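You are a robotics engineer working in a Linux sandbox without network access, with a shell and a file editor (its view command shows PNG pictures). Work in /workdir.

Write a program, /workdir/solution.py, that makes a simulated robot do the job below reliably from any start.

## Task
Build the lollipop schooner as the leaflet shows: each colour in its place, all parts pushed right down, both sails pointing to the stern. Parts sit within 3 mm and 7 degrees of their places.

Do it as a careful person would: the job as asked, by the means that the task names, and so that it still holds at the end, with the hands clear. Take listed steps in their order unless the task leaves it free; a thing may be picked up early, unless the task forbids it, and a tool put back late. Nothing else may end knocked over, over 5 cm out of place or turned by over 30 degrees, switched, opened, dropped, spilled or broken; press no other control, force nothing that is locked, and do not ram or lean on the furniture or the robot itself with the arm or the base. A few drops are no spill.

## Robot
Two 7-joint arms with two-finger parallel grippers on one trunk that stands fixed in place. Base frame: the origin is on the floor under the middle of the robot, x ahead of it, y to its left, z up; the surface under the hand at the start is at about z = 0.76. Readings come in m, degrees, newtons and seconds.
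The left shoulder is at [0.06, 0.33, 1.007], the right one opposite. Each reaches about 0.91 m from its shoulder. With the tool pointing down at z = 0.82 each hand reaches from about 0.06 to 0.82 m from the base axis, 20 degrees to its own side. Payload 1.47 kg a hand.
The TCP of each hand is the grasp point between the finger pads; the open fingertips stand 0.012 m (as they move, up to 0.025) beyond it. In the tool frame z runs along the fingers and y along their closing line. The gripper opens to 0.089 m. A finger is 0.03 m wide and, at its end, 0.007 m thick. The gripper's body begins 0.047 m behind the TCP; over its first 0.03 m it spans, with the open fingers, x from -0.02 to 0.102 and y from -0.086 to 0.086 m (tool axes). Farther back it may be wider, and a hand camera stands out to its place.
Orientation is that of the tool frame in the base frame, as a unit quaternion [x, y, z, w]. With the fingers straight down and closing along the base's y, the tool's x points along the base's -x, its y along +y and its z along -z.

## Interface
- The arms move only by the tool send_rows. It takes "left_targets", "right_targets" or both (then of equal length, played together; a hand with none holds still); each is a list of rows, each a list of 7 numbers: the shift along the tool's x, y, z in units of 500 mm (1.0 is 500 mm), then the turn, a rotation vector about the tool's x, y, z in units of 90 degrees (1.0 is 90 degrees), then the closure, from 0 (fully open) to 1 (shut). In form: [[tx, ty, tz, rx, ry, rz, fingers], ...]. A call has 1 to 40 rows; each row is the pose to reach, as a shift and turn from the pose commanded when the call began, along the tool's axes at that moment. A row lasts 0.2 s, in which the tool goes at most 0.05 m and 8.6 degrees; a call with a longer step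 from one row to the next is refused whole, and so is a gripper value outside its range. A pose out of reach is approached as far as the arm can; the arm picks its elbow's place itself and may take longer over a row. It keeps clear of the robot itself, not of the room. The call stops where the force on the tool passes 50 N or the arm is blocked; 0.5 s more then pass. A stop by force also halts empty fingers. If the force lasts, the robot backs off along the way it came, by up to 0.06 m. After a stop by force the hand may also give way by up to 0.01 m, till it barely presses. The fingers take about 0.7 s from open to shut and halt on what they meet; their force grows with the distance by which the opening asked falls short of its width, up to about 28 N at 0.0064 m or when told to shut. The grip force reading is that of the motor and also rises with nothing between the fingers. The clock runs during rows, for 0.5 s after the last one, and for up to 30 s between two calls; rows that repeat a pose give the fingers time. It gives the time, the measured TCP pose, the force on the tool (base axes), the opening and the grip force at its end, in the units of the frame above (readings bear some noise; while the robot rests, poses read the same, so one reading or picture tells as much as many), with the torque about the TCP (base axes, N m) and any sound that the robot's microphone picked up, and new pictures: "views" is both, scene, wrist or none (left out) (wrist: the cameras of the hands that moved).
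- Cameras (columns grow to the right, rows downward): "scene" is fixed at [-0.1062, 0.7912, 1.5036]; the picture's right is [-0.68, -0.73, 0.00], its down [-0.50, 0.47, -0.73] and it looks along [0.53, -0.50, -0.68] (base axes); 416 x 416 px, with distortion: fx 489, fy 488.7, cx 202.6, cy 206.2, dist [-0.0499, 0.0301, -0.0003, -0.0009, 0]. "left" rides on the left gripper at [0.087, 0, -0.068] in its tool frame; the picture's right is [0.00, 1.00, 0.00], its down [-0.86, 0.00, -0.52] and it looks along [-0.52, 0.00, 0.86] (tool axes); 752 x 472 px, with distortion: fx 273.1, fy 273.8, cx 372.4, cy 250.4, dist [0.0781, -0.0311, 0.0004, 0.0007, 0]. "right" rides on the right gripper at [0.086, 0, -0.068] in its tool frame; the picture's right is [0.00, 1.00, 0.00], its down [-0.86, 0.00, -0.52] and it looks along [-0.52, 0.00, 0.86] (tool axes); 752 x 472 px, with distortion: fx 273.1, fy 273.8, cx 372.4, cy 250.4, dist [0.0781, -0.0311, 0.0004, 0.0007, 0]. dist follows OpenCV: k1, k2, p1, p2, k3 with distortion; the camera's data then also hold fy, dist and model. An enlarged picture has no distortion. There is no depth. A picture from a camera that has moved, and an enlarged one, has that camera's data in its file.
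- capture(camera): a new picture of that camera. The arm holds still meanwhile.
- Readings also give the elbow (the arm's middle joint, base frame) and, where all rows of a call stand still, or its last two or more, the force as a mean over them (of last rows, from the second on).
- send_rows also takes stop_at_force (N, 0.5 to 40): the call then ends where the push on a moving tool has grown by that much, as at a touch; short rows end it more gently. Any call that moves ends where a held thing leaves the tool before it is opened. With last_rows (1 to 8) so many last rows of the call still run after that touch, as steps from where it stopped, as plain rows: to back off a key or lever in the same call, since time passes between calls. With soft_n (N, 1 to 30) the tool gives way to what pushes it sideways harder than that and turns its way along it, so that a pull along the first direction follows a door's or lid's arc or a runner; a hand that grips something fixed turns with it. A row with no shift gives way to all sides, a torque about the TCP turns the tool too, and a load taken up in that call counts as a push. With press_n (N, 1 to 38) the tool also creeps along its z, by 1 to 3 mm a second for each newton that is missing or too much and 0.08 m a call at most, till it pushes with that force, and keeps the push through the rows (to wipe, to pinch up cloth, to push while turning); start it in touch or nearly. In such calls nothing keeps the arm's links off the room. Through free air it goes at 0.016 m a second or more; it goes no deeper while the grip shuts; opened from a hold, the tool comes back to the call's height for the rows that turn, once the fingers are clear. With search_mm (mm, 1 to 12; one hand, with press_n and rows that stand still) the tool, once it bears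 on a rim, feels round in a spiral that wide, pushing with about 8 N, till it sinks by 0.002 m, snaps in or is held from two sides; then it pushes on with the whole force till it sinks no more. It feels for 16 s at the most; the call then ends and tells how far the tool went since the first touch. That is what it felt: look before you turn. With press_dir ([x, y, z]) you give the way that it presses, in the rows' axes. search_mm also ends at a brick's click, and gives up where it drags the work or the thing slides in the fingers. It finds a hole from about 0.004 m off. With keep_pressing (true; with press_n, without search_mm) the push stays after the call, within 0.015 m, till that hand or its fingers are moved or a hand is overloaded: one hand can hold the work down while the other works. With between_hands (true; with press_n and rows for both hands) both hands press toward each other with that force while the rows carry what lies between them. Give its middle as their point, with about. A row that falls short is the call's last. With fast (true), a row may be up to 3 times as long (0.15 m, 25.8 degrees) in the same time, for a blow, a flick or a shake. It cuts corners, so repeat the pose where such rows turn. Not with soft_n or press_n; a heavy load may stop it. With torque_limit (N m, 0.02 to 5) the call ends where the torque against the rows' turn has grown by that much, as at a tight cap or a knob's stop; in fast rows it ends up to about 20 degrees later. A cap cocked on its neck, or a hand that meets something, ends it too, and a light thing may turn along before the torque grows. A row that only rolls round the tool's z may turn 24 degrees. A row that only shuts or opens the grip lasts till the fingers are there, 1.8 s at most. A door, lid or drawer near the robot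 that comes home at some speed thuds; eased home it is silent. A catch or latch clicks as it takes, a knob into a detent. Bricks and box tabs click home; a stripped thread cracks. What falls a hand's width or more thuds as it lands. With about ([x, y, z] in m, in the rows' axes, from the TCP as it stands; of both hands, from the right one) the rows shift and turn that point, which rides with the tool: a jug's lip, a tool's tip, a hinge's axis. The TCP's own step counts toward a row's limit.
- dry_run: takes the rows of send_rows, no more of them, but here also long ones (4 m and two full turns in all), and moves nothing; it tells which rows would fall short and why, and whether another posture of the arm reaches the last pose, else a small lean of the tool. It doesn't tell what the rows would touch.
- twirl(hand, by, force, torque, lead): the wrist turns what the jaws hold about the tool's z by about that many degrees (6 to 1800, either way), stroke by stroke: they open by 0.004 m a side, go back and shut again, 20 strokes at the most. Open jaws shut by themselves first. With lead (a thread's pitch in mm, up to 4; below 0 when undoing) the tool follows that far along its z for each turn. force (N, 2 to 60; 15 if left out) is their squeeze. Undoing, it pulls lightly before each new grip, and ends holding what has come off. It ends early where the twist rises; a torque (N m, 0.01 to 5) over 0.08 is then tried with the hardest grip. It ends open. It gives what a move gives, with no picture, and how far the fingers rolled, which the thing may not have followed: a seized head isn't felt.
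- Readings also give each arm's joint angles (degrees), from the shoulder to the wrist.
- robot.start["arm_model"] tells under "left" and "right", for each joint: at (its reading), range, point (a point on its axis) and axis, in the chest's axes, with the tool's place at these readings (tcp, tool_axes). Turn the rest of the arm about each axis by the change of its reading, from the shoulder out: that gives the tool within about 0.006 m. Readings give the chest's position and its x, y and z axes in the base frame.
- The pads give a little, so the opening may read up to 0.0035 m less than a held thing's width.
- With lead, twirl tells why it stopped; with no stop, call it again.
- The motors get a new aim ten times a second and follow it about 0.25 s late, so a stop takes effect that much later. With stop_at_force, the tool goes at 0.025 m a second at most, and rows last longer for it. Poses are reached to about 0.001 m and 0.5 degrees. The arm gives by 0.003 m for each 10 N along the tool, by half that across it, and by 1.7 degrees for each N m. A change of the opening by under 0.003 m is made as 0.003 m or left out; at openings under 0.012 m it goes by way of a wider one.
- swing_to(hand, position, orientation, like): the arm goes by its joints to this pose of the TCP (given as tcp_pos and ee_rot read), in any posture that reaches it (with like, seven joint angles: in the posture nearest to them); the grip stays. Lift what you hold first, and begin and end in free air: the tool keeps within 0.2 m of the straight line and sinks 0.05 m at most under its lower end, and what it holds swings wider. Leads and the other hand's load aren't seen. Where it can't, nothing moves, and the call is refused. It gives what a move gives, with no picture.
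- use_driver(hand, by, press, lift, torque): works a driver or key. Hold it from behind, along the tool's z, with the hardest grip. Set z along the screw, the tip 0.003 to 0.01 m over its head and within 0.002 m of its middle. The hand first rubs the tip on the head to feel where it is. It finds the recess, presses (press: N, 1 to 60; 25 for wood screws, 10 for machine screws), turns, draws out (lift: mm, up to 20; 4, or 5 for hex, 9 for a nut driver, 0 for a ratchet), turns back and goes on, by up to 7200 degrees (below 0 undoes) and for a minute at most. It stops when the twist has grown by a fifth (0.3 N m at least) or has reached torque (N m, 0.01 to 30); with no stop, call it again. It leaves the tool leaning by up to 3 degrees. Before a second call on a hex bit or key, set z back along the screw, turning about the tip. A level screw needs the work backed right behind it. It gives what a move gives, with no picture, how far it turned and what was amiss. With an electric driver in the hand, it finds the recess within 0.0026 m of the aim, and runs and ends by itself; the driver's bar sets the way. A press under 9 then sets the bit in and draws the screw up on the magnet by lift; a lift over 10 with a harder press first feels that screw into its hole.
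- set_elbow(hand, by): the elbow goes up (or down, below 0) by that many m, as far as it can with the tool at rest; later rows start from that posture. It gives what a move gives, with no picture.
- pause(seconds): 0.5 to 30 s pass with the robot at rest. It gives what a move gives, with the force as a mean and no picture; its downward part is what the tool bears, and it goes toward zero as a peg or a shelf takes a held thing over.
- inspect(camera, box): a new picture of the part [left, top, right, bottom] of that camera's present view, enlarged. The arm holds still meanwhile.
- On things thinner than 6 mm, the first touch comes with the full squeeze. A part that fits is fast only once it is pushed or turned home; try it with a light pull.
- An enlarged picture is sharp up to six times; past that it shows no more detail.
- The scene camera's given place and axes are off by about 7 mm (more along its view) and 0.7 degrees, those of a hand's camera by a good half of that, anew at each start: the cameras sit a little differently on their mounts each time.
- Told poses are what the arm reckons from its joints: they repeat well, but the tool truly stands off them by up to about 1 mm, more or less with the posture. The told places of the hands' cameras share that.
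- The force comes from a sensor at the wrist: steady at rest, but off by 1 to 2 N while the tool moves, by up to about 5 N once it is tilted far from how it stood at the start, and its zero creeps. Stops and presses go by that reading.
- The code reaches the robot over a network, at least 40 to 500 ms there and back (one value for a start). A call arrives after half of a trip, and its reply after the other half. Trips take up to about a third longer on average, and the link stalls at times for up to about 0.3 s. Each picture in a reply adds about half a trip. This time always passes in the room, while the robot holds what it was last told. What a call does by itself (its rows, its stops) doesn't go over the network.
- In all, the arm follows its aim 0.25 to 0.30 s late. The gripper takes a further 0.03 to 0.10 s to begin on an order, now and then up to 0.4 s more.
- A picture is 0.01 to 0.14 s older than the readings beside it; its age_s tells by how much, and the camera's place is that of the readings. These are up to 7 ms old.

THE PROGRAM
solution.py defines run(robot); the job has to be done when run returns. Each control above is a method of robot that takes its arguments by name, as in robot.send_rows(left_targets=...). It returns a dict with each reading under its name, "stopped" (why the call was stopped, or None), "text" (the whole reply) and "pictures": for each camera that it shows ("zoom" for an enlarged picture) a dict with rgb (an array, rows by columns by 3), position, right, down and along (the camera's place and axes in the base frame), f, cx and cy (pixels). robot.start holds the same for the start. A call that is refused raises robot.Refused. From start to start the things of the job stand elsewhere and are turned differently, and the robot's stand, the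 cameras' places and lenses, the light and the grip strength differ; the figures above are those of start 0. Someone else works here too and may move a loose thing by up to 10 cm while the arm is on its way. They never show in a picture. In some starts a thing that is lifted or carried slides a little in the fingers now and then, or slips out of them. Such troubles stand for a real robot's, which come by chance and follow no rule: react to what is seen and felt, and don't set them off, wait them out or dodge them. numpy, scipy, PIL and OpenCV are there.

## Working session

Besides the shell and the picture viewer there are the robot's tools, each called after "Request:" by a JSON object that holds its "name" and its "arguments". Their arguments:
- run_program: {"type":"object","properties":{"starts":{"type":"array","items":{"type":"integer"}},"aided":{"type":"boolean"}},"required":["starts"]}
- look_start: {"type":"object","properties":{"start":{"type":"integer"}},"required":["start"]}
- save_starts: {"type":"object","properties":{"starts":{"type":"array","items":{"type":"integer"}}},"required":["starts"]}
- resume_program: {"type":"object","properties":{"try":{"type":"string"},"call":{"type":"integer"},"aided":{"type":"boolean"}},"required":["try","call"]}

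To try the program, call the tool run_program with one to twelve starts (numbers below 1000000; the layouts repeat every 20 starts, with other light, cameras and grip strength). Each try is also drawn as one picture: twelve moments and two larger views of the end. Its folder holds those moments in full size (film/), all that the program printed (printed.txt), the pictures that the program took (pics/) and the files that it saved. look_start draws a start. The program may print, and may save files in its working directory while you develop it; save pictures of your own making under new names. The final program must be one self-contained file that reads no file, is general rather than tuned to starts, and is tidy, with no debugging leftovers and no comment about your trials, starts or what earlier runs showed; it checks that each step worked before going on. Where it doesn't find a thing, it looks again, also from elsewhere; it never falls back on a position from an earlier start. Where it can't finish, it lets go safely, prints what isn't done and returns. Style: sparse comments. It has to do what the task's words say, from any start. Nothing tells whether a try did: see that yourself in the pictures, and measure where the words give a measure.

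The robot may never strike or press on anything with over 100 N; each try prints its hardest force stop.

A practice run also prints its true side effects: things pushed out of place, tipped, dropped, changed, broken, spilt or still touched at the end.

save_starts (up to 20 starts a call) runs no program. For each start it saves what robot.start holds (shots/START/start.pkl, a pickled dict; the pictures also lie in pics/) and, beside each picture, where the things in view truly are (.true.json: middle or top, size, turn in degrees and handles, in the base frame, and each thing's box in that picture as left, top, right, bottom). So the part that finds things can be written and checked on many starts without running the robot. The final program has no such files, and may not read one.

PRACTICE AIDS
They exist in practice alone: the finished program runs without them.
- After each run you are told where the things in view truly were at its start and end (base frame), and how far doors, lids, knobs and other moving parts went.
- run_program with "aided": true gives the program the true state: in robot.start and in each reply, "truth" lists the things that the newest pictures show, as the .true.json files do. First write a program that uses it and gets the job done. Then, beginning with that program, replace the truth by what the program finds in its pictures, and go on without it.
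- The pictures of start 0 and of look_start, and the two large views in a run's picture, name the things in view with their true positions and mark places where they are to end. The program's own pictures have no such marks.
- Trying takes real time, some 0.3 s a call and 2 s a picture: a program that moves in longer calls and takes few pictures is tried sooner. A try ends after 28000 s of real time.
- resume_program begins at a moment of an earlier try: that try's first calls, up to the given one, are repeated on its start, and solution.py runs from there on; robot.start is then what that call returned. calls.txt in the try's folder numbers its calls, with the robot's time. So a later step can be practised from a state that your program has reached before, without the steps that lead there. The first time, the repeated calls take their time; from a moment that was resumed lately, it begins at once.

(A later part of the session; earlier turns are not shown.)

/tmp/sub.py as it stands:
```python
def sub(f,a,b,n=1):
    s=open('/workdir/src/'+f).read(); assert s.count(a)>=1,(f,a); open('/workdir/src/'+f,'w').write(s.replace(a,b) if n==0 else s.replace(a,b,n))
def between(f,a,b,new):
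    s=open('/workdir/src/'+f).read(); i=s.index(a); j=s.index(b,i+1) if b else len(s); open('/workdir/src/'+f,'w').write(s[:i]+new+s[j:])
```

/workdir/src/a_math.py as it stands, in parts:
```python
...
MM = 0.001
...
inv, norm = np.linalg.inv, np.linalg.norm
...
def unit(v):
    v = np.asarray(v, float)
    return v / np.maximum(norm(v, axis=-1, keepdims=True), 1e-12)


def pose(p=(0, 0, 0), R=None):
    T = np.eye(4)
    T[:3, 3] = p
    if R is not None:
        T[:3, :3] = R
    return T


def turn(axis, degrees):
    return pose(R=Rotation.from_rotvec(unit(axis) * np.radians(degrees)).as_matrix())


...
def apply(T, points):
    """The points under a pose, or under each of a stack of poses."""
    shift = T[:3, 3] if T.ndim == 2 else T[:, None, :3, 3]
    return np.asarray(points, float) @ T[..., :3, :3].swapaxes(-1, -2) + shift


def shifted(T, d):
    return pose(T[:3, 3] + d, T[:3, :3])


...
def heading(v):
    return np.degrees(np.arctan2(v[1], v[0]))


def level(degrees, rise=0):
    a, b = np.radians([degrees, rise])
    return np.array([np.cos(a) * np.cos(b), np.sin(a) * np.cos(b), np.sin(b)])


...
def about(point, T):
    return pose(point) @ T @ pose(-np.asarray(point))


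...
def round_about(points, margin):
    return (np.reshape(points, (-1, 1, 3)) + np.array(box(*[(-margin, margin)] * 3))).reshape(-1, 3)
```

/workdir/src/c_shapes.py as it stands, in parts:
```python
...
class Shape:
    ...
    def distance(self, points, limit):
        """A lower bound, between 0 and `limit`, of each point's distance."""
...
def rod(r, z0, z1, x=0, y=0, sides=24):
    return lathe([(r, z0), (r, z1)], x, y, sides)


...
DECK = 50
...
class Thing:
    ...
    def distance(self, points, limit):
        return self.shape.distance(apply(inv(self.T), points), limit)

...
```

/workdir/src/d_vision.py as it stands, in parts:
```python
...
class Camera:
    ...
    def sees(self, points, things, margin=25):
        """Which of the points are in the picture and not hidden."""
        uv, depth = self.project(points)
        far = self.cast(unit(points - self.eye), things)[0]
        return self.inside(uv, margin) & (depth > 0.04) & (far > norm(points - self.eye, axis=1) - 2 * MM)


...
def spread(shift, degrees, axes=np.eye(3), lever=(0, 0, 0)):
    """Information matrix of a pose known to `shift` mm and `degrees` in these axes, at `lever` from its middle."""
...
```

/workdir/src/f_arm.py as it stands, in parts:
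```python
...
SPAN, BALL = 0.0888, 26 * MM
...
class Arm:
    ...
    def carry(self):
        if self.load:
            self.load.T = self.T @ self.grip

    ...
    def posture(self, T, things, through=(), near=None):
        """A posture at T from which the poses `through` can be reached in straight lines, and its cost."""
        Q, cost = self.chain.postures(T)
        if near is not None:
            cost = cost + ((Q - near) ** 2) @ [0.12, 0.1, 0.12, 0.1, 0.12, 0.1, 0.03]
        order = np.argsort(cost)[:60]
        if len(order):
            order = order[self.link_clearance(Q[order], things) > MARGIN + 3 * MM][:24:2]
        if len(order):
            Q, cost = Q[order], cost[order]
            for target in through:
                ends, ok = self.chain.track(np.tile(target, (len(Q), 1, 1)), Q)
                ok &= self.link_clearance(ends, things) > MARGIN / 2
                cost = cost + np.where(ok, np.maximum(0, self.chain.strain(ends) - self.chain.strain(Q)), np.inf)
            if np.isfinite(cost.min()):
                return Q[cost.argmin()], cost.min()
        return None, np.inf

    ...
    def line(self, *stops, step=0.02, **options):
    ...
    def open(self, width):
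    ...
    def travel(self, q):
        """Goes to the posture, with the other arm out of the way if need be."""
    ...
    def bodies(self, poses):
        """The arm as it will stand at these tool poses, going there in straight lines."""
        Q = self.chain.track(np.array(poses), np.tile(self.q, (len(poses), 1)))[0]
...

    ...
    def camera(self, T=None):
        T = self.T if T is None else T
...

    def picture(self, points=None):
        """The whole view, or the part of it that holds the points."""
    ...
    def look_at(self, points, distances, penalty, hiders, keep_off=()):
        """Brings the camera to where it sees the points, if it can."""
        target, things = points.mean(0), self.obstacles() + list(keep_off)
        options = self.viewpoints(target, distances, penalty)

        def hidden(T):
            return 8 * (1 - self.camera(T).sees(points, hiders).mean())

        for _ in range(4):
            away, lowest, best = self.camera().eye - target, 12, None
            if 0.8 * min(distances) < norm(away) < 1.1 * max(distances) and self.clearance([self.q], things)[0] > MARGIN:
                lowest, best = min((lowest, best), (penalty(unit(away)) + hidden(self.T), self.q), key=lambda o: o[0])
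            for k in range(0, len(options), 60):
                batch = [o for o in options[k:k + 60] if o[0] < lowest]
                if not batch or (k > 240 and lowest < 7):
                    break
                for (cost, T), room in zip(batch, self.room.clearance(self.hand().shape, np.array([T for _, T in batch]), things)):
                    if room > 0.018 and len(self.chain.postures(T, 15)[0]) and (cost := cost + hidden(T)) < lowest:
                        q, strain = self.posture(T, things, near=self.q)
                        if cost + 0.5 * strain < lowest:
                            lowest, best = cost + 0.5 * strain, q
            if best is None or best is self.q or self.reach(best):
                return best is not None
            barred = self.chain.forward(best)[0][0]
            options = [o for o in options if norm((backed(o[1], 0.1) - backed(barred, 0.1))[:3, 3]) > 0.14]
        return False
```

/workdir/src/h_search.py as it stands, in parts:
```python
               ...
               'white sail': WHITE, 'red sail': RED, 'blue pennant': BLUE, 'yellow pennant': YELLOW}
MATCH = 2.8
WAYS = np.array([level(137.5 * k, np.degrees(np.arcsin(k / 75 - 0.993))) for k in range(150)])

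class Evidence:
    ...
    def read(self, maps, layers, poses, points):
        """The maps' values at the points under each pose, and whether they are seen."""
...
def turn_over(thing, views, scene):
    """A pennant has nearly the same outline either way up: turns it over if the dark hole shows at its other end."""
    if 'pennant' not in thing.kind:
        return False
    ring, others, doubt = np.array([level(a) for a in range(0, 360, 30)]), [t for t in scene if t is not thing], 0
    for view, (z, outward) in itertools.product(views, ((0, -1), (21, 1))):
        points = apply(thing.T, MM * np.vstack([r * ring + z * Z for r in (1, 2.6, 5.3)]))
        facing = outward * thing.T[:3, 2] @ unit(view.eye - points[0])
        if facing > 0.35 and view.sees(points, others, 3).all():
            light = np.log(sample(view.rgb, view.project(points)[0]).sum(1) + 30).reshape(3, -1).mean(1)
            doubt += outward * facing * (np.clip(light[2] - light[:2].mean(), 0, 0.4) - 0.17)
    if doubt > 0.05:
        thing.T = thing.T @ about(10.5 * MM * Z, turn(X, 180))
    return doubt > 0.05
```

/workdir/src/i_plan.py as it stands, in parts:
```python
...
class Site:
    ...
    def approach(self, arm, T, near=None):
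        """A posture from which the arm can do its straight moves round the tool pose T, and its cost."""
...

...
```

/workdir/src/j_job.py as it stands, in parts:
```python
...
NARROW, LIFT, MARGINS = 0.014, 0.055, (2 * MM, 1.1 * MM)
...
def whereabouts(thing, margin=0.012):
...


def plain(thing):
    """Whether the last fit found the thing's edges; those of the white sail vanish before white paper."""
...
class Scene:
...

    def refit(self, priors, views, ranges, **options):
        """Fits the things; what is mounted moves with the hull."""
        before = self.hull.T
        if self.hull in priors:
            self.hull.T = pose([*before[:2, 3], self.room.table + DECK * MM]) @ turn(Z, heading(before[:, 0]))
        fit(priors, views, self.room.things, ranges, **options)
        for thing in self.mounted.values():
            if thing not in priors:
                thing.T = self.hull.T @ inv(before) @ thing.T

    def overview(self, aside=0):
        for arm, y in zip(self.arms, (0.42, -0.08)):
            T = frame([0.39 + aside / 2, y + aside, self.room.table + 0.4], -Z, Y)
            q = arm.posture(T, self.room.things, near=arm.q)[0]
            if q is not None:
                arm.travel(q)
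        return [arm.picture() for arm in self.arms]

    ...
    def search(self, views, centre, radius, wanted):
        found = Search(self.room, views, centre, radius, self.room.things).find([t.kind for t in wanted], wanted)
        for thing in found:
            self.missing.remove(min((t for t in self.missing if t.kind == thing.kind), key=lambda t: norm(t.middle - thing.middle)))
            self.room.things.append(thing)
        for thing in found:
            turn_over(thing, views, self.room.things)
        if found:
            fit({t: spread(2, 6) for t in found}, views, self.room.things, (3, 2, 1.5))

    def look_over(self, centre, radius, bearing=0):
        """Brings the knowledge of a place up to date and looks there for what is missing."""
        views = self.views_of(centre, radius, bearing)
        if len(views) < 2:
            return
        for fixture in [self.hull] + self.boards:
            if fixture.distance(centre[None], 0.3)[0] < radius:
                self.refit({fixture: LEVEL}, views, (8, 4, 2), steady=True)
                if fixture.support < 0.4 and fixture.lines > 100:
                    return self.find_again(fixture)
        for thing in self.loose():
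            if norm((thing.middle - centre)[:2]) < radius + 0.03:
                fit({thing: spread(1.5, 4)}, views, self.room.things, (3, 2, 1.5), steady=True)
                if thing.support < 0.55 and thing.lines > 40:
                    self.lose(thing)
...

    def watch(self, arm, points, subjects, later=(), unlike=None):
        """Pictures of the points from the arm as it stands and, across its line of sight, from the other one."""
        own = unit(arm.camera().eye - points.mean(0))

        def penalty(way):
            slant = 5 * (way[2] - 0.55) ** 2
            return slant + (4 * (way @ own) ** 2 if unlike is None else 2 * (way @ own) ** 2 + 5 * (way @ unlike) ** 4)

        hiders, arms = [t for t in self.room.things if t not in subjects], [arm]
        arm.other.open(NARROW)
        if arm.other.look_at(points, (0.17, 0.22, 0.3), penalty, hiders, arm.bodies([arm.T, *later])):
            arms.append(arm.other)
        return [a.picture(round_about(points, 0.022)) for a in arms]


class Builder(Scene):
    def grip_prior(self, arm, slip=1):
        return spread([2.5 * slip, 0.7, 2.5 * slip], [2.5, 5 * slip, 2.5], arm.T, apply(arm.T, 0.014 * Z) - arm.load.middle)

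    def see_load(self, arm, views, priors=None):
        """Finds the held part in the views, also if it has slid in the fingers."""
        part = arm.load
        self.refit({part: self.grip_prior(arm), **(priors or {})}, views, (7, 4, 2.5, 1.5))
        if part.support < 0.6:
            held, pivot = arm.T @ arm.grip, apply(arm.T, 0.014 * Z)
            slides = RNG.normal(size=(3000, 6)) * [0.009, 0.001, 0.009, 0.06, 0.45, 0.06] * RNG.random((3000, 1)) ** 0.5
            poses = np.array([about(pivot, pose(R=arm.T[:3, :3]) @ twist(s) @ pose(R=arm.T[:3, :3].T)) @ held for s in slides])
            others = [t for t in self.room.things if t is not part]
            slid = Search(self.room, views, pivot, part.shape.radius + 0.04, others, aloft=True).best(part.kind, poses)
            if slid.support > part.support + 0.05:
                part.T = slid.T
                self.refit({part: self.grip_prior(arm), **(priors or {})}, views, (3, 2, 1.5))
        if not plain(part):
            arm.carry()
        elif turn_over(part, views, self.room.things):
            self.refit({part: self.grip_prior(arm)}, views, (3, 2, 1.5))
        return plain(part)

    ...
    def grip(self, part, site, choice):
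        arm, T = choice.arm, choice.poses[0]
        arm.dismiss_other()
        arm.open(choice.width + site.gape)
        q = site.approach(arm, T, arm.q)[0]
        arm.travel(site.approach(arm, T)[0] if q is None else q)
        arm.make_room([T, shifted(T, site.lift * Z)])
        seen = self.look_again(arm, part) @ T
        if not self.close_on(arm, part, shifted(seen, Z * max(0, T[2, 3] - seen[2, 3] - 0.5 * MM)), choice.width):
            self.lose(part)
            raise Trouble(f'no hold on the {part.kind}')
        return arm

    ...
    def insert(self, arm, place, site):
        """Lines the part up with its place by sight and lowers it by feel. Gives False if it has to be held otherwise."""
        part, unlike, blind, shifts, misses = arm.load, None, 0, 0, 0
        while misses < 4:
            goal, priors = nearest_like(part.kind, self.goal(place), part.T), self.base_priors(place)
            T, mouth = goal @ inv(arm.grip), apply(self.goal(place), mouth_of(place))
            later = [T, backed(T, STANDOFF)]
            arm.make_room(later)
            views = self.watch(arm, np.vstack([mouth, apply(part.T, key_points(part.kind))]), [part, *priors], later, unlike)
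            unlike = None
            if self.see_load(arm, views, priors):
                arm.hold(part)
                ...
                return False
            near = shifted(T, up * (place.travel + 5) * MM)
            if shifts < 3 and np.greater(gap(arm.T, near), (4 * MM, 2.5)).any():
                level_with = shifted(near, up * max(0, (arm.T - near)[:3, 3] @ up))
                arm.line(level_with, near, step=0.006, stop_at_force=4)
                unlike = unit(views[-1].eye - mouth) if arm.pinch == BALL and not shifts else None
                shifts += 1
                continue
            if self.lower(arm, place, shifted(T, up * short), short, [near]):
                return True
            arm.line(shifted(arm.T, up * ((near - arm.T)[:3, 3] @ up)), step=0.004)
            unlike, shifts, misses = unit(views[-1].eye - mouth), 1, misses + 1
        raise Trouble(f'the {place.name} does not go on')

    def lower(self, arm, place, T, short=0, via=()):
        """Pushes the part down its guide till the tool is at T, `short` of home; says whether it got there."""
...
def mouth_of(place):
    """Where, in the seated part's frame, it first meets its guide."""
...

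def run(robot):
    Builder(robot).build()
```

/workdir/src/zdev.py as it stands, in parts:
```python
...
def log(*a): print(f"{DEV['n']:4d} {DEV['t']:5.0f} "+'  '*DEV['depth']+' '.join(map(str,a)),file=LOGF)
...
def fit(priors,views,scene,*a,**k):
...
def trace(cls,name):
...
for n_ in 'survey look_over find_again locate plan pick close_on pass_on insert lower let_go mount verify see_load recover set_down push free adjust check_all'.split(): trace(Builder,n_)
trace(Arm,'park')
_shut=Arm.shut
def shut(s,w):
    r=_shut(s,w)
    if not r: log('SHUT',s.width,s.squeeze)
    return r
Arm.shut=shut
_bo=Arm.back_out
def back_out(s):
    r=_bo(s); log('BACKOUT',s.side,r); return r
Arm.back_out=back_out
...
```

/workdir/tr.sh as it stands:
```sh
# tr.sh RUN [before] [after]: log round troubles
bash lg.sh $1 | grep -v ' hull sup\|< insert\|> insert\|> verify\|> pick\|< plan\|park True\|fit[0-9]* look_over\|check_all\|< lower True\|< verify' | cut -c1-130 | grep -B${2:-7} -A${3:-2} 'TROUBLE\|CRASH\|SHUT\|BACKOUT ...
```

```bash
cd /workdir; cat > /tmp/e.py <<'E'
exec(open('/workdir/src/sub.py').read())
F,H,I,J='f_arm.py','h_search.py','i_plan.py','j_job.py'
sub(J,"""        elif turn_over(part, views, self.room.things):
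            self.refit({part: self.grip_prior(arm)}, views, (3, 2, 1.5))
""","")
sub(J,"""        if not plain(part):
            arm.carry()
        return plain(part)""","        return plain(part)")
between(J,"    def refit(self","    def overview",'''    def refit(self, priors, views, ranges, **options):
        """Fits the things; one that is not found stays as it was, and what is mounted moves with the hull."""
        before = {thing: thing.T for thing in [self.hull, *priors]}
        if self.hull in priors:
            self.hull.T = pose([*self.hull.T[:2, 3], self.room.table + DECK * MM]) @ turn(Z, heading(self.hull.T[:, 0]))
        fit(priors, views, self.room.things, ranges, **options)
        for thing in priors:
            if not plain(thing):
                thing.T = before[thing]
        for thing in self.mounted.values():
            if thing not in priors:
                thing.T = self.hull.T @ inv(before[self.hull]) @ thing.T

''')
between(J,"    def watch(self","\n\nclass Builder",'''    def watch(self, arm, points, subjects, later=(), unlike=None):
        """Pictures of the points from two sides: by the other arm and, if they show there, by the arm as it stands."""
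        def penalty(way):
            slant = 8 * (way[2] - 0.52) ** 2
            return slant + (4 * (way @ first) ** 2 if unlike is None else 2 * (way @ first) ** 2 + 5 * (way @ unlike) ** 4)

        hiders, window = [t for t in self.room.things if t not in subjects], round_about(points, 0.022)
        eye = arm.camera().eye
        first = unit(eye - points.mean(0))
        blind = not arm.camera().sees(points, hiders).any() or any(t.distance(eye[None], 1)[0] < 0.04 for t in hiders)
        views = [] if blind else [arm.picture(window)]
        arm.other.open(NARROW)
        for _ in range(1 + blind):
            if arm.other.look_at(points, (0.17, 0.22, 0.3), penalty, hiders, arm.bodies([arm.T, *later])):
                views.append(arm.other.picture(window))
                first, unlike = 0 * Z, unit(views[-1].eye - points.mean(0))
        return views or [arm.picture(window)]
''')
sub(F,"if not batch or (k > 240 and lowest < 7):","if not batch:")
sub(F,"""                return Q[cost.argmin()], cost.min()
        return None, np.inf""","""                return Q[cost.argmin()], cost.min()
        return (None, np.inf) if near is None else self.posture(T, things, through)""")
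sub(J,"        q = site.approach(arm, T, arm.q)[0]\n        arm.travel(site.approach(arm, T)[0] if q is None else q)\n","        arm.travel(site.approach(arm, T, arm.q)[0])\n")
sub(J,"""        part, unlike, blind, shifts, misses = arm.load, None, 0, 0, 0
        while misses < 4:""","""        part, unlike, blind, shifts, misses = arm.load, None, 0, 0, []
        while len(misses) < (8 if arm.pinch == BALL else 3):""")
sub(J,"""            if self.lower(arm, place, shifted(T, up * short), short, [near]):
                return True
            arm.line(shifted(arm.T, up * ((near - arm.T)[:3, 3] @ up)), step=0.004)
            unlike, shifts, misses = unit(views[-1].eye - mouth), 1, misses + 1
""","""            unlike, tip = unit(views[-1].eye - mouth), apply(arm.grip, mouth_of(place) - place.travel * MM * Z)
            aside = next_aim([apply(miss, tip) - apply(T, tip) for miss in misses], unlike)
            if self.lower(arm, place, shifted(T, aside + up * short), short, [shifted(near, aside)]):
                return True
            arm.line(shifted(arm.T, up * ((near - arm.T)[:3, 3] @ up)), step=0.004)
            shifts, misses = 1, misses + [shifted(T, aside)]
""")
sub(J,"def run(robot):",'''def next_aim(misses, sight):
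    """A small offset that keeps off the spots that missed; pictures tell least along their line of sight."""
    offsets = np.array([r * MM * level(a) for r in np.arange(0, 3.1, 0.25) for a in range(0, 360, 15)])
    costs = (offsets ** 2).sum(1) / MM ** 2 - 0.6 * (offsets @ level(heading(sight)) / MM) ** 2
    for miss in misses:
        costs += 8 * np.exp(-(norm((offsets - miss)[:, :2], axis=1) / (1.1 * MM)) ** 3)
    return offsets[costs.argmin()]


def run(robot):''')
sub(J,"""        for thing in found:
            turn_over(thing, views, self.room.things)
        if found:
            fit({t: spread(2, 6) for t in found}, views, self.room.things, (3, 2, 1.5))
""","""        if found:
            fit({t: spread(2, 6) for t in found}, views, self.room.things, (3, 2, 1.5))
        for pennant in (t for t in found if 'pennant' in t.kind):
            if turn_over(pennant, views + self.end_views(pennant), self.room.things):
                fit({pennant: spread(2, 6)}, views, self.room.things, (3, 2, 1.5))

    def end_views(self, pennant):
        \"\"\"Pictures of the ends of a pennant that lies on its side.\"\"\"
        views, hiders = [], [t for t in self.room.things if t is not pennant]
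        for z, outward in PENNANT_ENDS if abs(pennant.T[2, 2]) < 0.6 else []:
            points, axis = apply(pennant.T, MM * np.array(rod(5.5, z, z, sides=6))), outward * pennant.T[:3, 2]
            for arm in sorted(self.arms, key=lambda arm: norm(arm.chain.shoulder - pennant.middle)):
                if not arm.load and arm.look_at(points, (0.16, 0.22, 0.3), lambda way: 16 * (1 - way @ axis) ** 2, hiders):
                    views.append(arm.picture(whereabouts(pennant, 0.03)))
                    break
        return views
""")
sub(H,"((0, -1), (21, 1)))","PENNANT_ENDS)")
sub(H,"MATCH = 2.8\n","MATCH, PENNANT_ENDS = 2.8, ((0, -1), (21, 1))\n")
sub(H,"thing.T @ about(10.5 * MM * Z, turn(X, 180))","thing.T @ about(10.5 * MM * Z, turn(X, 180))")
sub('zdev.py',"r=_bo(s); log('BACKOUT',s.side,r); return r","r=_bo(s); log('BACKOUT' if r else 'noroute',s.side); return r")
sub('zdev.py',"trace(Arm,'park')","trace(Arm,'park')\n_to=turn_over\ndef turn_over(t,*a):\n    r=_to(t,*a)\n    if r: log('FLIP',t.kind)\n    return r")
E
python3 /tmp/e.py; ./build.sh; sed -i "s/'TROUBLE/'FLIP\\\\|TROUBLE/" tr.sh; cat tr.sh; bash dr.sh "36 38" "37 39"
```

```text
# tr.sh RUN [before] [after]: log round troubles
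bash lg.sh $1 | grep -v ' hull sup\|< insert\|> insert\|> verify\|> pick\|< plan\|park True\|fit[0-9]* look_over\|check_all\|< lower True\|< verify' | cut -c1-130 | grep -B${2:-7} -A${3:-2} 'FLIP\|TROUBLE\|CRASH\|SHUT\|BACKOUT\|REFUSED'
36 12 calls 270 sim 450 cpu 124 PASS_ON [the yellow pennant cannot be taken] [the yellow pennant cannot be taken] [the yellow pennant cannot be taken]
38 13 calls 276 sim 457 cpu 140 PASS_ON
37 6 calls 156 sim 247 cpu 107 PASS_ON gap24@<gen gap25@reac [no clear way for the right arm] SET_DOWN [no clear way for the right arm] SET_DOWN [no clear way for the right arm]
39 0 calls 55 sim 84 cpu 29 [no clear way for the left arm] SET_DOWN [no clear way for the left arm] [no clear way for the left arm]
```

```bash
cd /workdir; ls; wc -l src/*.py solution.py; cat build.sh dr.sh lg.sh tr.sh; ls /tmp/dry3[679]_*.pkl
```

```text
__pycache__
bb.sh
build.sh
data
dd.sh
dr.sh
lg.sh
ov.py
pics
pp.sh
runs
shots
solution.py
src
start0
tr.sh
v
   115 src/a_math.py
   100 src/b_kin.py
    21 src/blocked.py
   294 src/c_shapes.py
    12 src/cal.py
    11 src/close.py
    14 src/close0.py
   233 src/d_vision.py
    24 src/det.py
    35 src/dev0.py
    47 src/dev1.py
    27 src/dev2.py
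    52 src/dev_collect.py
    48 src/dry.py
    53 src/e_room.py
   321 src/f_arm.py
    68 src/g_find.py
    37 src/gather.py
    33 src/gmm.py
   225 src/h_search.py
   324 src/i_plan.py
   643 src/j_job.py
    22 src/label.py
     7 src/lg.py
    29 src/meas.py
    23 src/mock.py
    21 src/plan0.py
    64 src/shapefit.py
    11 src/sheet.py
    17 src/st.py
     4 src/sub.py
    57 src/tools.py
    16 src/why.py
   122 src/zdev.py
  2376 solution.py
  5506 total
#!/bin/bash
# build.sh [extra files]: solution.py from src/[a-y]_*.py
cd /workdir; cat src/[a-y]_*.py "$@" > solution.py; python3 -m py_compile solution.py
export OMP_NUM_THREADS=1 OPENBLAS_NUM_THREADS=1; cd /workdir
python3 src/dry.py $1 > /tmp/dr1.txt 2>&1 & python3 src/dry.py $2 > /tmp/dr2.txt 2>&1; wait; cat /tmp/dr1.txt /tmp/dr2.txt | cut -c1-420
# lg.sh RUN [grep -v pattern]: short log
grep -v 'survey\|fit[0-9]* search\|> see_load\|< see_load\|> close_on\|> let_go\|> park\|< pick\|> lower\|> plan' runs/*$1/log.txt | sed 's/stopped in row \([0-9]*\) ([a-z]* hand): the force on the tool changed.*/force row \1/; s/; the commanded pose.*//; s/ cpu [0-9]$//; s/  */ /g' | cut -c1-170
# tr.sh RUN [before] [after]: log round troubles
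bash lg.sh $1 | grep -v ' hull sup\|< insert\|> insert\|> verify\|> pick\|< plan\|park True\|fit[0-9]* look_over\|check_all\|< lower True\|< verify' | cut -c1-130 | grep -B${2:-7} -A${3:-2} 'FLIP\|TROUBLE\|CRASH\|SHUT\|BACKOUT\|REFUSED'
/tmp/dry36_12.pkl
/tmp/dry36_13.pkl
/tmp/dry36_14.pkl
/tmp/dry37_6.pkl
/tmp/dry37_7.pkl
/tmp/dry37_8.pkl
/tmp/dry39_0.pkl
/tmp/dry39_1.pkl
/tmp/dry39_2.pkl
```

```bash
cd /workdir; cat src/a_math.py src/b_kin.py src/c_shapes.py
```

```text
import collections
import functools
import itertools

import cv2
import numpy as np
from scipy.linalg import block_diag
from scipy.sparse.csgraph import dijkstra
from scipy.spatial import ConvexHull
from scipy.spatial.transform import Rotation

MM = 0.001
X, Y, Z = np.eye(3)
inv, norm = np.linalg.inv, np.linalg.norm
RNG = np.random.default_rng(0)


class Trouble(Exception):
    pass


# ---------------------------------------------------------------- poses

def unit(v):
    v = np.asarray(v, float)
    return v / np.maximum(norm(v, axis=-1, keepdims=True), 1e-12)


def pose(p=(0, 0, 0), R=None):
    T = np.eye(4)
    T[:3, 3] = p
    if R is not None:
        T[:3, :3] = R
    return T


def turn(axis, degrees):
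    return pose(R=Rotation.from_rotvec(unit(axis) * np.radians(degrees)).as_matrix())


def twist(v):
    return pose(v[:3], cv2.Rodrigues(np.array(v[3:6], float))[0])


def apply(T, points):
    """The points under a pose, or under each of a stack of poses."""
    shift = T[:3, 3] if T.ndim == 2 else T[:, None, :3, 3]
    return np.asarray(points, float) @ T[..., :3, :3].swapaxes(-1, -2) + shift


def shifted(T, d):
    return pose(T[:3, 3] + d, T[:3, :3])


def moved(poses, shifts):
    poses = poses.copy()
    poses[..., :3, 3] += shifts
    return poses


def backed(T, distance):
    return shifted(T, -distance * T[:3, 2])


def frame(p, z, y):
    z = unit(z)
    y = unit(y - z * np.dot(y, z))
    return pose(p, np.column_stack([np.cross(y, z), y, z]))


def rotvec(R):
    return Rotation.from_matrix(R).as_rotvec()


def angle(a, b):
    return np.degrees(np.arccos(np.clip((unit(a) * unit(b)).sum(-1), -1, 1)))


def gap(A, B):
    """Distance (m) and turn (degrees) between two poses."""
    return norm(A[:3, 3] - B[:3, 3]), np.degrees(norm(rotvec(A[:3, :3].T @ B[:3, :3])))


def blend(A, B, t):
    w = rotvec(A[:3, :3].T @ B[:3, :3])
    return pose(A[:3, 3] + t * (B[:3, 3] - A[:3, 3]), A[:3, :3] @ Rotation.from_rotvec(w * t).as_matrix())


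def heading(v):
    return np.degrees(np.arctan2(v[1], v[0]))


def level(degrees, rise=0):
    a, b = np.radians([degrees, rise])
    return np.array([np.cos(a) * np.cos(b), np.sin(a) * np.cos(b), np.sin(b)])


def aligning(a, b):
    """The smallest turn that takes direction a to direction b."""
    axis = np.cross(a, b)
    if norm(axis) < 1e-9:
        axis = np.cross(a, [0.6, 0.64, 0.48])
    return turn(axis, angle(a, b))


def about(point, T):
    return pose(point) @ T @ pose(-np.asarray(point))


def box(xs, ys, zs):
    return list(itertools.product(xs, ys, zs))


def round_about(points, margin):
    return (np.reshape(points, (-1, 1, 3)) + np.array(box(*[(-margin, margin)] * 3))).reshape(-1, 3)


# ---------------------------------------------------------------- arm kinematics

def spins(axis, a):
    """Rotation matrices about the y (1) or z (2) axis."""
    R = np.zeros(a.shape + (3, 3))
    i, j = (axis + 1) % 3, (axis + 2) % 3
    R[..., axis, axis] = 1
    R[..., i, i] = R[..., j, j] = np.cos(a)
    R[..., j, i] = np.sin(a)
    R[..., i, j] = -R[..., j, i]
    return R


def wrap(a):
    return (a + np.pi) % (2 * np.pi) - np.pi


class Chain:
    """A seven-joint arm whose axes alternate between z and y when all joints are at zero."""

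    def __init__(self, model, chest):
        self.at = np.radians(model['at'])
        self.lo, self.hi = np.radians(model['range']).T
        self.points = apply(chest, model['point'])
        self.axes = unit(np.array(model['axis']) @ chest[:3, :3].T)
        self.tool = chest @ pose(model['tcp'], Rotation.from_matrix(np.array(model['tool_axes']).T).as_matrix())
        self.skews = [np.cross(np.eye(3), a) for a in self.axes]
        T, points, axes = (a[0] for a in self.forward(np.zeros(7)))
        self.signs = np.sign(axes.sum(1))
        self.shoulder, self.rest = points[1], T[:3, :3]
        self.upper, self.lower, self.hand = points[3] - points[1], points[5] - points[3], T[:3, 3] - points[5]

    def forward(self, q):
        """Tool poses, joint points and joint axes for postures q (n, 7)."""
        q = np.atleast_2d(q) - self.at
        R, t = np.broadcast_to(np.eye(3), (len(q), 3, 3)), np.zeros((len(q), 3))
        points, axes = np.empty((len(q), 7, 3)), np.empty((len(q), 7, 3))
        for i, K in enumerate(self.skews):
            points[:, i], axes[:, i] = R @ self.points[i] + t, R @ self.axes[i]
            R = R @ (np.eye(3) + np.sin(q[:, i, None, None]) * K + (1 - np.cos(q[:, i, None, None])) * (K @ K))
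            t = points[:, i] - R @ self.points[i]
        T = np.zeros((len(q), 4, 4))
        T[:, :3, :3], T[:, :3, 3], T[:, 3, 3] = R @ self.tool[:3, :3], R @ self.tool[:3, 3] + t, 1
        return T, points, axes

    def track(self, targets, q, steps=12):
        """Postures near q that reach the targets, and whether they do."""
        q = np.array(q, float)
        for k in range(steps + 1):
            T, points, axes = self.forward(q)
            D = targets[:, :3, :3] @ T[:, :3, :3].transpose(0, 2, 1)
            e = np.hstack([targets[:, :3, 3] - T[:, :3, 3], 0.3 * Rotation.from_matrix(D).as_rotvec()])
            size = norm(e, axis=1)
            if k == steps or size.max() < 1e-4:
                return q, size < 1e-3
            J = np.concatenate([np.cross(axes, T[:, None, :3, 3] - points), 0.3 * axes], 2)
            e *= np.minimum(1, 0.15 / np.maximum(size, 1e-9))[:, None]
            A = J.transpose(0, 2, 1) @ J + 2e-4 * np.eye(6)
            q = np.clip(q + (J @ np.linalg.solve(A, e[..., None]))[..., 0], self.lo, self.hi)

    def postures(self, T, step=5):
        """The postures that reach T, sampled over the last joint, with their strain, easiest first."""
        q7 = np.radians(np.arange(-170, 170.1, step))
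        R6 = T[:3, :3] @ self.rest.T @ spins(2, -q7)
        w = T[:3, 3] - R6 @ self.hand - self.shoulder
        a, b = norm(self.upper), norm(self.lower)
        bend = ((w * w).sum(1) - a * a - b * b) / (2 * a * b)
        ok = np.abs(bend) < 1
        q7, R6, w, bend = q7[ok], R6[ok], w[ok], np.arccos(bend[ok])
        q4 = bend + np.arctan2(self.upper[0], self.upper[2]) - np.arctan2(self.lower[0], self.lower[2])
        R4, n = spins(1, q4), unit(w)
        v = self.upper + R4 @ self.lower
        base = spins(2, np.arctan2(n[:, 1], n[:, 0])) @ spins(1, np.arccos(n[:, 2]) - np.arctan2(v[:, 0], v[:, 2]))
        a5, a6 = (base @ R4)[:, :, 2], R6[:, :, 1]
        C = (a5 * n).sum(1) * (a6 * n).sum(1)
        A, B = (a5 * a6).sum(1) - C, (np.cross(n, a5) * a6).sum(1)
        c = -C / np.maximum(np.hypot(A, B), 1e-9)
        k = np.tile(np.flatnonzero(np.abs(c) < 1), 2)
        if not len(k):
            return np.zeros((0, 7)), np.zeros(0)
        swivel = wrap(np.arctan2(B, A)[k] + np.repeat([1, -1], len(k) // 2) * np.arccos(c[k]))
        R3 = Rotation.from_rotvec(n[k] * swivel[:, None]).as_matrix() @ base[k]
        W = (R3 @ R4[k]).transpose(0, 2, 1) @ R6[k]
        q = np.column_stack([np.arctan2(R3[:, 1, 2], R3[:, 0, 2]), np.arccos(np.clip(R3[:, 2, 2], -1, 1)),
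                             np.arctan2(R3[:, 2, 1], -R3[:, 2, 0]), q4[k], np.arctan2(-W[:, 0, 1], W[:, 1, 1]),
                             np.arctan2(-W[:, 2, 0], W[:, 2, 2]), q7[k]])
        other = np.column_stack([wrap(q[:, 0] + np.pi), -q[:, 1], wrap(q[:, 2] + np.pi), q[:, 3:]])
        q, swivel = np.vstack([q, other]) * self.signs, np.tile(swivel, 2)
        strain = self.strain(q) + (swivel / 0.9) ** 2
        order = np.argsort(strain)
        order = order[strain[order] < 8]
        return q[order], strain[order]

    def strain(self, q):
        room = np.degrees(np.minimum(q - self.lo, self.hi - q))
        room[:, [3, 5]] = np.minimum(room[:, [3, 5]], np.degrees(q[:, [3, 5]]) - [28, 5])
        cost = (np.maximum(0, 1 - room / 35) ** 2).sum(1) * 3 + 0.15 * (q[:, 2] ** 2 + 0.3 * q[:, 4] ** 2)
        return np.where(room.min(1) < 8, np.inf, cost)


# ---------------------------------------------------------------- shapes (millimetres)

ANY, RED, TEAL, YELLOW, BLUE, WHITE, BROWN, WOOD, NAVY, DARK, CLOTH = range(11)


def bounds(points):
    middle = (points.min(0) + points.max(0)) / 2
    return middle, points.max(0) - middle, norm(points - middle, axis=1).max()


def outside(points, solid):
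    """Distance from the solid's bounding box."""
    excess = np.maximum(np.abs(points - solid.middle) - solid.half, 0)
    return np.sqrt(np.einsum('ij,ij->i', excess, excess))


class Piece:
    """A convex solid of one colour. The edges of a rough piece are not used for fitting."""

    def __init__(self, points, colour, rough=False):
        points = np.array(points, float) * MM
        self.hull = hull = ConvexHull(points)
        self.colour, self.rough = colour, rough
        self.corners = points[hull.vertices]
        self.planes = np.unique(hull.equations.round(7), axis=0)
        self.middle, self.half, self.radius = bounds(self.corners)

    def depth(self, points):
        return (points @ self.planes[:, :3].T + self.planes[:, 3]).max(1)

    def edges(self, spacing):
        """Rows of point, tangent and the normals of the two faces that meet there."""
        hull, rows = self.hull, []
        for i, (face, neighbours) in enumerate(zip(hull.simplices, hull.neighbors)):
            for k, j in enumerate(neighbours):
                n0, n1 = hull.equations[i, :3], hull.equations[j, :3]
                if i < j and n0 @ n1 < 0.99999:
                    a, b = hull.points[np.delete(face, k)]
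                    n = int(norm(b - a) / spacing) + 1
                    t = (np.arange(n)[:, None] + 0.5) / n
                    rows.append(np.hstack([a + t * (b - a), np.tile(np.r_[unit(b - a), n0, n1], (n, 1))]))
        return np.vstack(rows)

    def skin(self, spacing, rng):
        """Rows of point and normal, about `spacing` apart."""
        tri = self.hull.points[self.hull.simplices]
        area = np.cumsum(norm(np.cross(tri[:, 1] - tri[:, 0], tri[:, 2] - tri[:, 0]), axis=1) / 2)
        k = np.searchsorted(area, np.arange(rng.random() * spacing ** 2, area[-1], spacing ** 2))
        return np.hstack([(rng.dirichlet([1, 1, 1], len(k))[..., None] * tri[k]).sum(1), self.hull.equations[k, :3]])


def thin_out(points, cell):
    return np.unique(np.floor(points / cell).astype(int), axis=0, return_index=True)[1]


class Shape:
    def __init__(self, pieces, grain=2.0, round_=False):
        self.pieces, self.grain, self.round = pieces, grain * MM, round_
        self.corners = np.vstack([p.corners for p in pieces])
        self.middle, self.half, self.radius = bounds(self.corners)

    def edges(self):
        return np.vstack([p.edges(min(self.grain, 4 * MM) / 2) for p in self.pieces if not p.rough])

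    def skin(self):
        """Rows of point, normal and colour on the outer surface."""
        rng, rows = np.random.default_rng(0), []
        for piece in self.pieces:
            s = piece.skin(self.grain, rng)
            for other in self.pieces:
                if other is not piece and len(s):
                    s = s[other.depth(s[:, :3] + 2e-5 * s[:, 3:]) > 0]
            rows.append(np.column_stack([s, np.full(len(s), piece.colour)]))
        return np.vstack(rows)

    def cloud(self):
        spacing = max(2.5 * MM, self.grain / 3)
        points = np.vstack([self.corners] + [p.edges(spacing)[:, :3] for p in self.pieces])
        return points[thin_out(points, spacing)]

    def distance(self, points, limit):
        """A lower bound, between 0 and `limit`, of each point's distance."""
        flat = points.reshape(-1, 3)
        result = np.full(len(flat), float(limit))
        near = np.flatnonzero(outside(flat, self) < limit)
        flat = flat[near]
        for piece in self.pieces if len(near) else []:
            d = outside(flat, piece)
            k = np.flatnonzero(d < limit)
            if len(k):
                result[near[k]] = np.minimum(result[near[k]], np.maximum(d[k], piece.depth(flat[k])))
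        return result.reshape(points.shape[:-1])

    def cast(self, origin, rays, far, colour):
        """Shortens the rays (`far`) that hit this shape and notes the colour; returns which they are."""
        def passing(index, middle, radius):
            along = rays[index] @ (middle - origin)
            return index[(np.sum((middle - origin) ** 2) - along ** 2 < radius ** 2) & (along - radius < far[index])]

        hits = np.zeros(len(rays), bool)
        near = passing(np.arange(len(rays)), self.middle, self.radius)
        for piece in self.pieces if len(near) else []:
            k = passing(near, piece.middle, piece.radius)
            if len(k):
                slope = rays[k] @ piece.planes[:, :3].T + 1e-12
                t = -(piece.planes[:, :3] @ origin + piece.planes[:, 3]) / slope
                enter, leave = np.where(slope < 0, t, -9).max(1), np.where(slope > 0, t, 9).min(1)
                ok = (enter < leave) & (enter > 0.005) & (enter < far[k])
                far[k[ok]], colour[k[ok]], hits[k[ok]] = enter[ok], piece.colour, True
        return hits


def lathe(profile, x=0, y=0, sides=24):
    a = np.arange(sides) * 2 * np.pi / sides
    grow = 2 / (1 + np.cos(np.pi / sides))
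    return [(x + grow * r * np.cos(t), y + grow * r * np.sin(t), z) for r, z in profile for t in a]


def rod(r, z0, z1, x=0, y=0, sides=24):
    return lathe([(r, z0), (r, z1)], x, y, sides)


def plate(outline, half):
    return [(x, y, z) for x, z in outline for y in (-half, half)]


def bevelled(xs, ys, zs, r):
    inner = [(a + r, b - r) for a, b in (xs, ys, zs)]
    return box(xs, inner[1], inner[2]) + box(inner[0], ys, inner[2]) + box(inner[0], inner[1], zs)


def hole(r, x, y, z):
    return Piece(rod(r, z - 0.3, z + 0.04, x, y, 20), DARK)


# The hull's frame: origin on the deck at the main mast's hole, x to the bow.
DECK = 50
HOLES = [(-110, 0, 3.9), (0, 0, 4.9), (102, 0, 4.9), (22, 33, 2.4), (22, -33, 2.4), (70, 33, 2.4), (70, -33, 2.4)]


def hull_shape():
    outline = [(-124, 34), (-86, 44), (-26, 50), (34, 50), (84, 45), (124, 32.5), (174, 2)]

    def ring(z, k=1.0, j=1.0):
        return [(25 + j * (x - 25), s * k * y, z) for x, y in outline for s in (-1, 1)]

    pieces = [Piece(ring(0) + ring(-2.5), WOOD), Piece(ring(-2.5) + ring(-29, 0.97, 0.99), NAVY, True),
              Piece(ring(-29, 0.97, 0.99) + ring(-DECK, 0.72, 0.88), RED, True)]
    pieces += [Piece(rod(4, 0, 9, x), WOOD, True) for x in (-70.5, -44.5)]
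    return Shape(pieces + [hole(r, x, y, 0) for x, y, r in HOLES], 7)


def rudder_shape():
    return Shape([Piece(bevelled((-25, 13), (-7, 7), (0, 16), 1), RED),
                  Piece(plate([(-17, 0.5), (-25, 0.5), (-41, -22), (-41, -38), (-17, -38)], 3), RED),
                  Piece(lathe([(3.5, 0.5), (3.5, -17), (2, -18.5)]), WOOD)])


def cabin_shape():
    pieces = [Piece(box((-25, 25), (-19, 19), (0, 22)), WHITE), Piece(bevelled((-27, 27), (-21, 21), (22, 26), 0.5), BROWN),
              Piece(lathe([(7.5, 26), (7.5, 33), (5.5, 35)]), BROWN)]
    for x in (-14, 0, 14):
        pieces.append(Piece([(x + a, z, 11.5 + b) for a, b, z in rod(4.6, -19.3, 19.3, sides=16)], NAVY))
    return Shape(pieces, 3)


def buoy_shape():
    section = [(9.5, -4), (11.5, -6), (18, -6), (20, -4), (20, 4), (18, 6), (11.5, 6), (9.5, 4)]
    cuts = np.add.outer(np.arange(0, 360, 90), [-15.7, 0, 15.7, 30.4, 45, 59.6]).ravel()
    return Shape([Piece([r * level(a) + z * Z for r, z in section for a in ends], RED if k % 6 < 2 else WHITE)
                  for k, ends in enumerate(zip(cuts, np.roll(cuts, -1)))])


def mast_shape():
    return Shape([Piece(lathe([(3, -23), (4.5, -21), (4.5, 0)]), WOOD, True), Piece(lathe([(8, 0), (8, 44), (7, 45)]), BROWN),
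                  Piece(lathe([(5, 45), (5, 148.5), (3.5, 150)]), BROWN),
                  Piece(lathe([(3, 150), (3, 162.5), (0.8, 165)]), YELLOW)], 3, True)


def lollipop_shape(colour):
    def zone(a, b, n):
        return lathe([(13.1 * np.cos(t), 13.1 * np.sin(t)) for t in np.radians(np.linspace(a, b, n))])

    return Shape([Piece(zone(19, 88, 7), colour), Piece(zone(-19, 19, 4), WHITE), Piece(zone(-88, -19, 7), colour),
                  Piece(lathe([(2, -12), (2, -64), (1.2, -65)], sides=16), WHITE)], round_=True)


def sail_shape(foot, colour, stripe):
    def strip(z0, z1):
        rear = np.interp([z0, z1], [6.5, 98], [-foot, -14.5])
        return [(-9, z0), (-9, z1), (rear[0], z0), (rear[1], z1)]

    pieces = [Piece(rod(9, 0, 50), colour), Piece(rod(5.5, -0.04, 50.04), ANY),
              Piece(plate(strip(6.5, 98) + strip(1.5, 6.5), 1.5), colour)]
    return Shape(pieces + [Piece(plate(strip(z, z + 9.5), 1.7), stripe) for z in (18, 38, 58)], 3.5)


def pennant_shape(colour):
    return Shape([Piece(lathe([(7, 0), (7, 19), (5, 21)]), colour),
                  Piece(plate([(-6.5, 1.5), (-6.5, 19), (-40, 11.5), (-40, 10.5)], 1), colour),
                  Piece(rod(4.5, -0.04, 1), ANY)], 1.5)


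def board_shape(fittings):
    return Shape([Piece(box((-120, 120), (-135, 135), (-9, 0)), WOOD)] + fittings, 9)


def lollipop_board():
    pieces = [Piece(box((58, 92), (-113, 113), (0, 27)), WOOD), Piece(box((-65, -25), (-117, -82), (0, 42)), WOOD)]
    return board_shape(pieces + [hole(2.4, 75, y, 27) for y in (-90, -30, 30, 90)] + [hole(3.9, -45, -95, 42)])


def rigging_board():
    pieces = [Piece(box((-88, -52), (-75, 39), (0, 27)), WOOD)] + [hole(4.9, -70, y, 27) for y in (19, -56)]
    pieces += [Piece(rod(5, 0, 36, x, -100, 12), WOOD, True) for x in (10, 75)]
    return board_shape(pieces + [Piece(rod(2.5, 0, 15, x, 60, 12), WOOD, True) for x in (10, 75)])


def tip_reach(width):
    """How far the fingertips stand beyond the TCP."""
    return (np.sqrt(55 ** 2 - (width / MM / 2 - 8.9) ** 2) - 31.2) * MM


@functools.lru_cache(256)
def hand_shape(width):
    w, tip = width / MM / 2, tip_reach(width) / MM
    rough = [box((-23, 23), (-49, 49), (-46,)) + box((-39, 39), (-53, 53), (-150,)),
             lathe([(44, -150), (54, -180), (50, -250)], sides=8), box((-57, -30), (-19, 19), (-122, -77)),
             box((70, 112), (-17, 17), (-100, -60)), box((30, 40), (-10, 10), (-135, -105)) + box((80, 95), (-10, 10), (-98, -80))]
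    pieces = [Piece(points, ANY, True) for points in rough]
    for s in (-1, 1):
        pieces += [Piece(box((-15.5, 15.5), (s * (w + 2), s * (w + 7)), (tip - 41, tip)), DARK),
                   Piece(box((-15, 15), (s * w, s * (w + 2)), (tip - 39, tip - 0.7)), DARK),
                   Piece(box((-9, 9), (s * (w + 7), s * (w + 14)), (tip - 42, tip - 12)), DARK, True),
                   Piece(box((-16, 16), (s * (w + 2), s * (w + 19)), (tip - 40,))
                         + box((-16, 16), (s * (10 + w / 2), s * (w + 48)), (-50, -72)), DARK, True)]
    return Shape(pieces, 3)


@functools.cache
def ball_shape(radius):
    profile = [(radius / MM * np.cos(t), radius / MM * np.sin(t)) for t in np.radians([-80, -40, 0, 40, 80])]
    return Shape([Piece(lathe(profile, sides=8), ANY, True)], 40)


SHAPES = {
    'hull': hull_shape(), 'lollipop board': lollipop_board(), 'rigging board': rigging_board(),
    'rudder': rudder_shape(), 'cabin': cabin_shape(), 'lifebuoy': buoy_shape(), 'mast': mast_shape(),
    'red lollipop': lollipop_shape(RED), 'teal lollipop': lollipop_shape(TEAL),
    'white sail': sail_shape(92, WHITE, NAVY), 'red sail': sail_shape(72, RED, WHITE),
    'blue pennant': pennant_shape(BLUE), 'yellow pennant': pennant_shape(YELLOW)}

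SEATS = {
    'hull': [],
    'lollipop board': [('lollipop', (75, y, 68)) for y in (-90, -30, 30, 90)] + [('rudder', (-45, -95, 42))],
    'rigging board': [('mast', (-70, y, 27)) for y in (19, -56)] + [('sail', (x, -100, 0)) for x in (10, 75)]}


class Thing:
    """A shape at a pose. Gaps to it have to be `berth` times as wide as to other things."""

    def __init__(self, kind, T, shape=None, berth=1):
        self.kind, self.T, self.shape, self.berth = kind, T, shape or SHAPES[kind], berth
        self.support = self.lines = 0

    @property
    def middle(self):
        return apply(self.T, self.shape.middle)

    def distance(self, points, limit):
        return self.shape.distance(apply(inv(self.T), points), limit)

    def cast(self, origin, rays, far, colour):
        return self.shape.cast(apply(inv(self.T), origin), rays @ self.T[:3, :3], far, colour)


def clearance(shape, poses, things, limit=0.02):
    """For each pose of the shape, how near it comes to the things."""
    best, middles = np.full(len(poses), limit), apply(poses, [shape.middle])[:, 0]
    for thing in things:
        reach = limit * thing.berth
        k = np.flatnonzero(norm(middles - thing.middle, axis=1) < shape.radius + thing.shape.radius + reach)
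        for solid, points in ((thing.shape, shape.corners), (shape, thing.shape.cloud)):
            k = k[best[k] > 0]
            if len(k):
                D = inv(thing.T) @ poses[k]
                gaps = solid.distance(apply(D if points is shape.corners else inv(D), points), reach)
                best[k] = np.minimum(best[k], gaps.min(1) / thing.berth)
    return best
```

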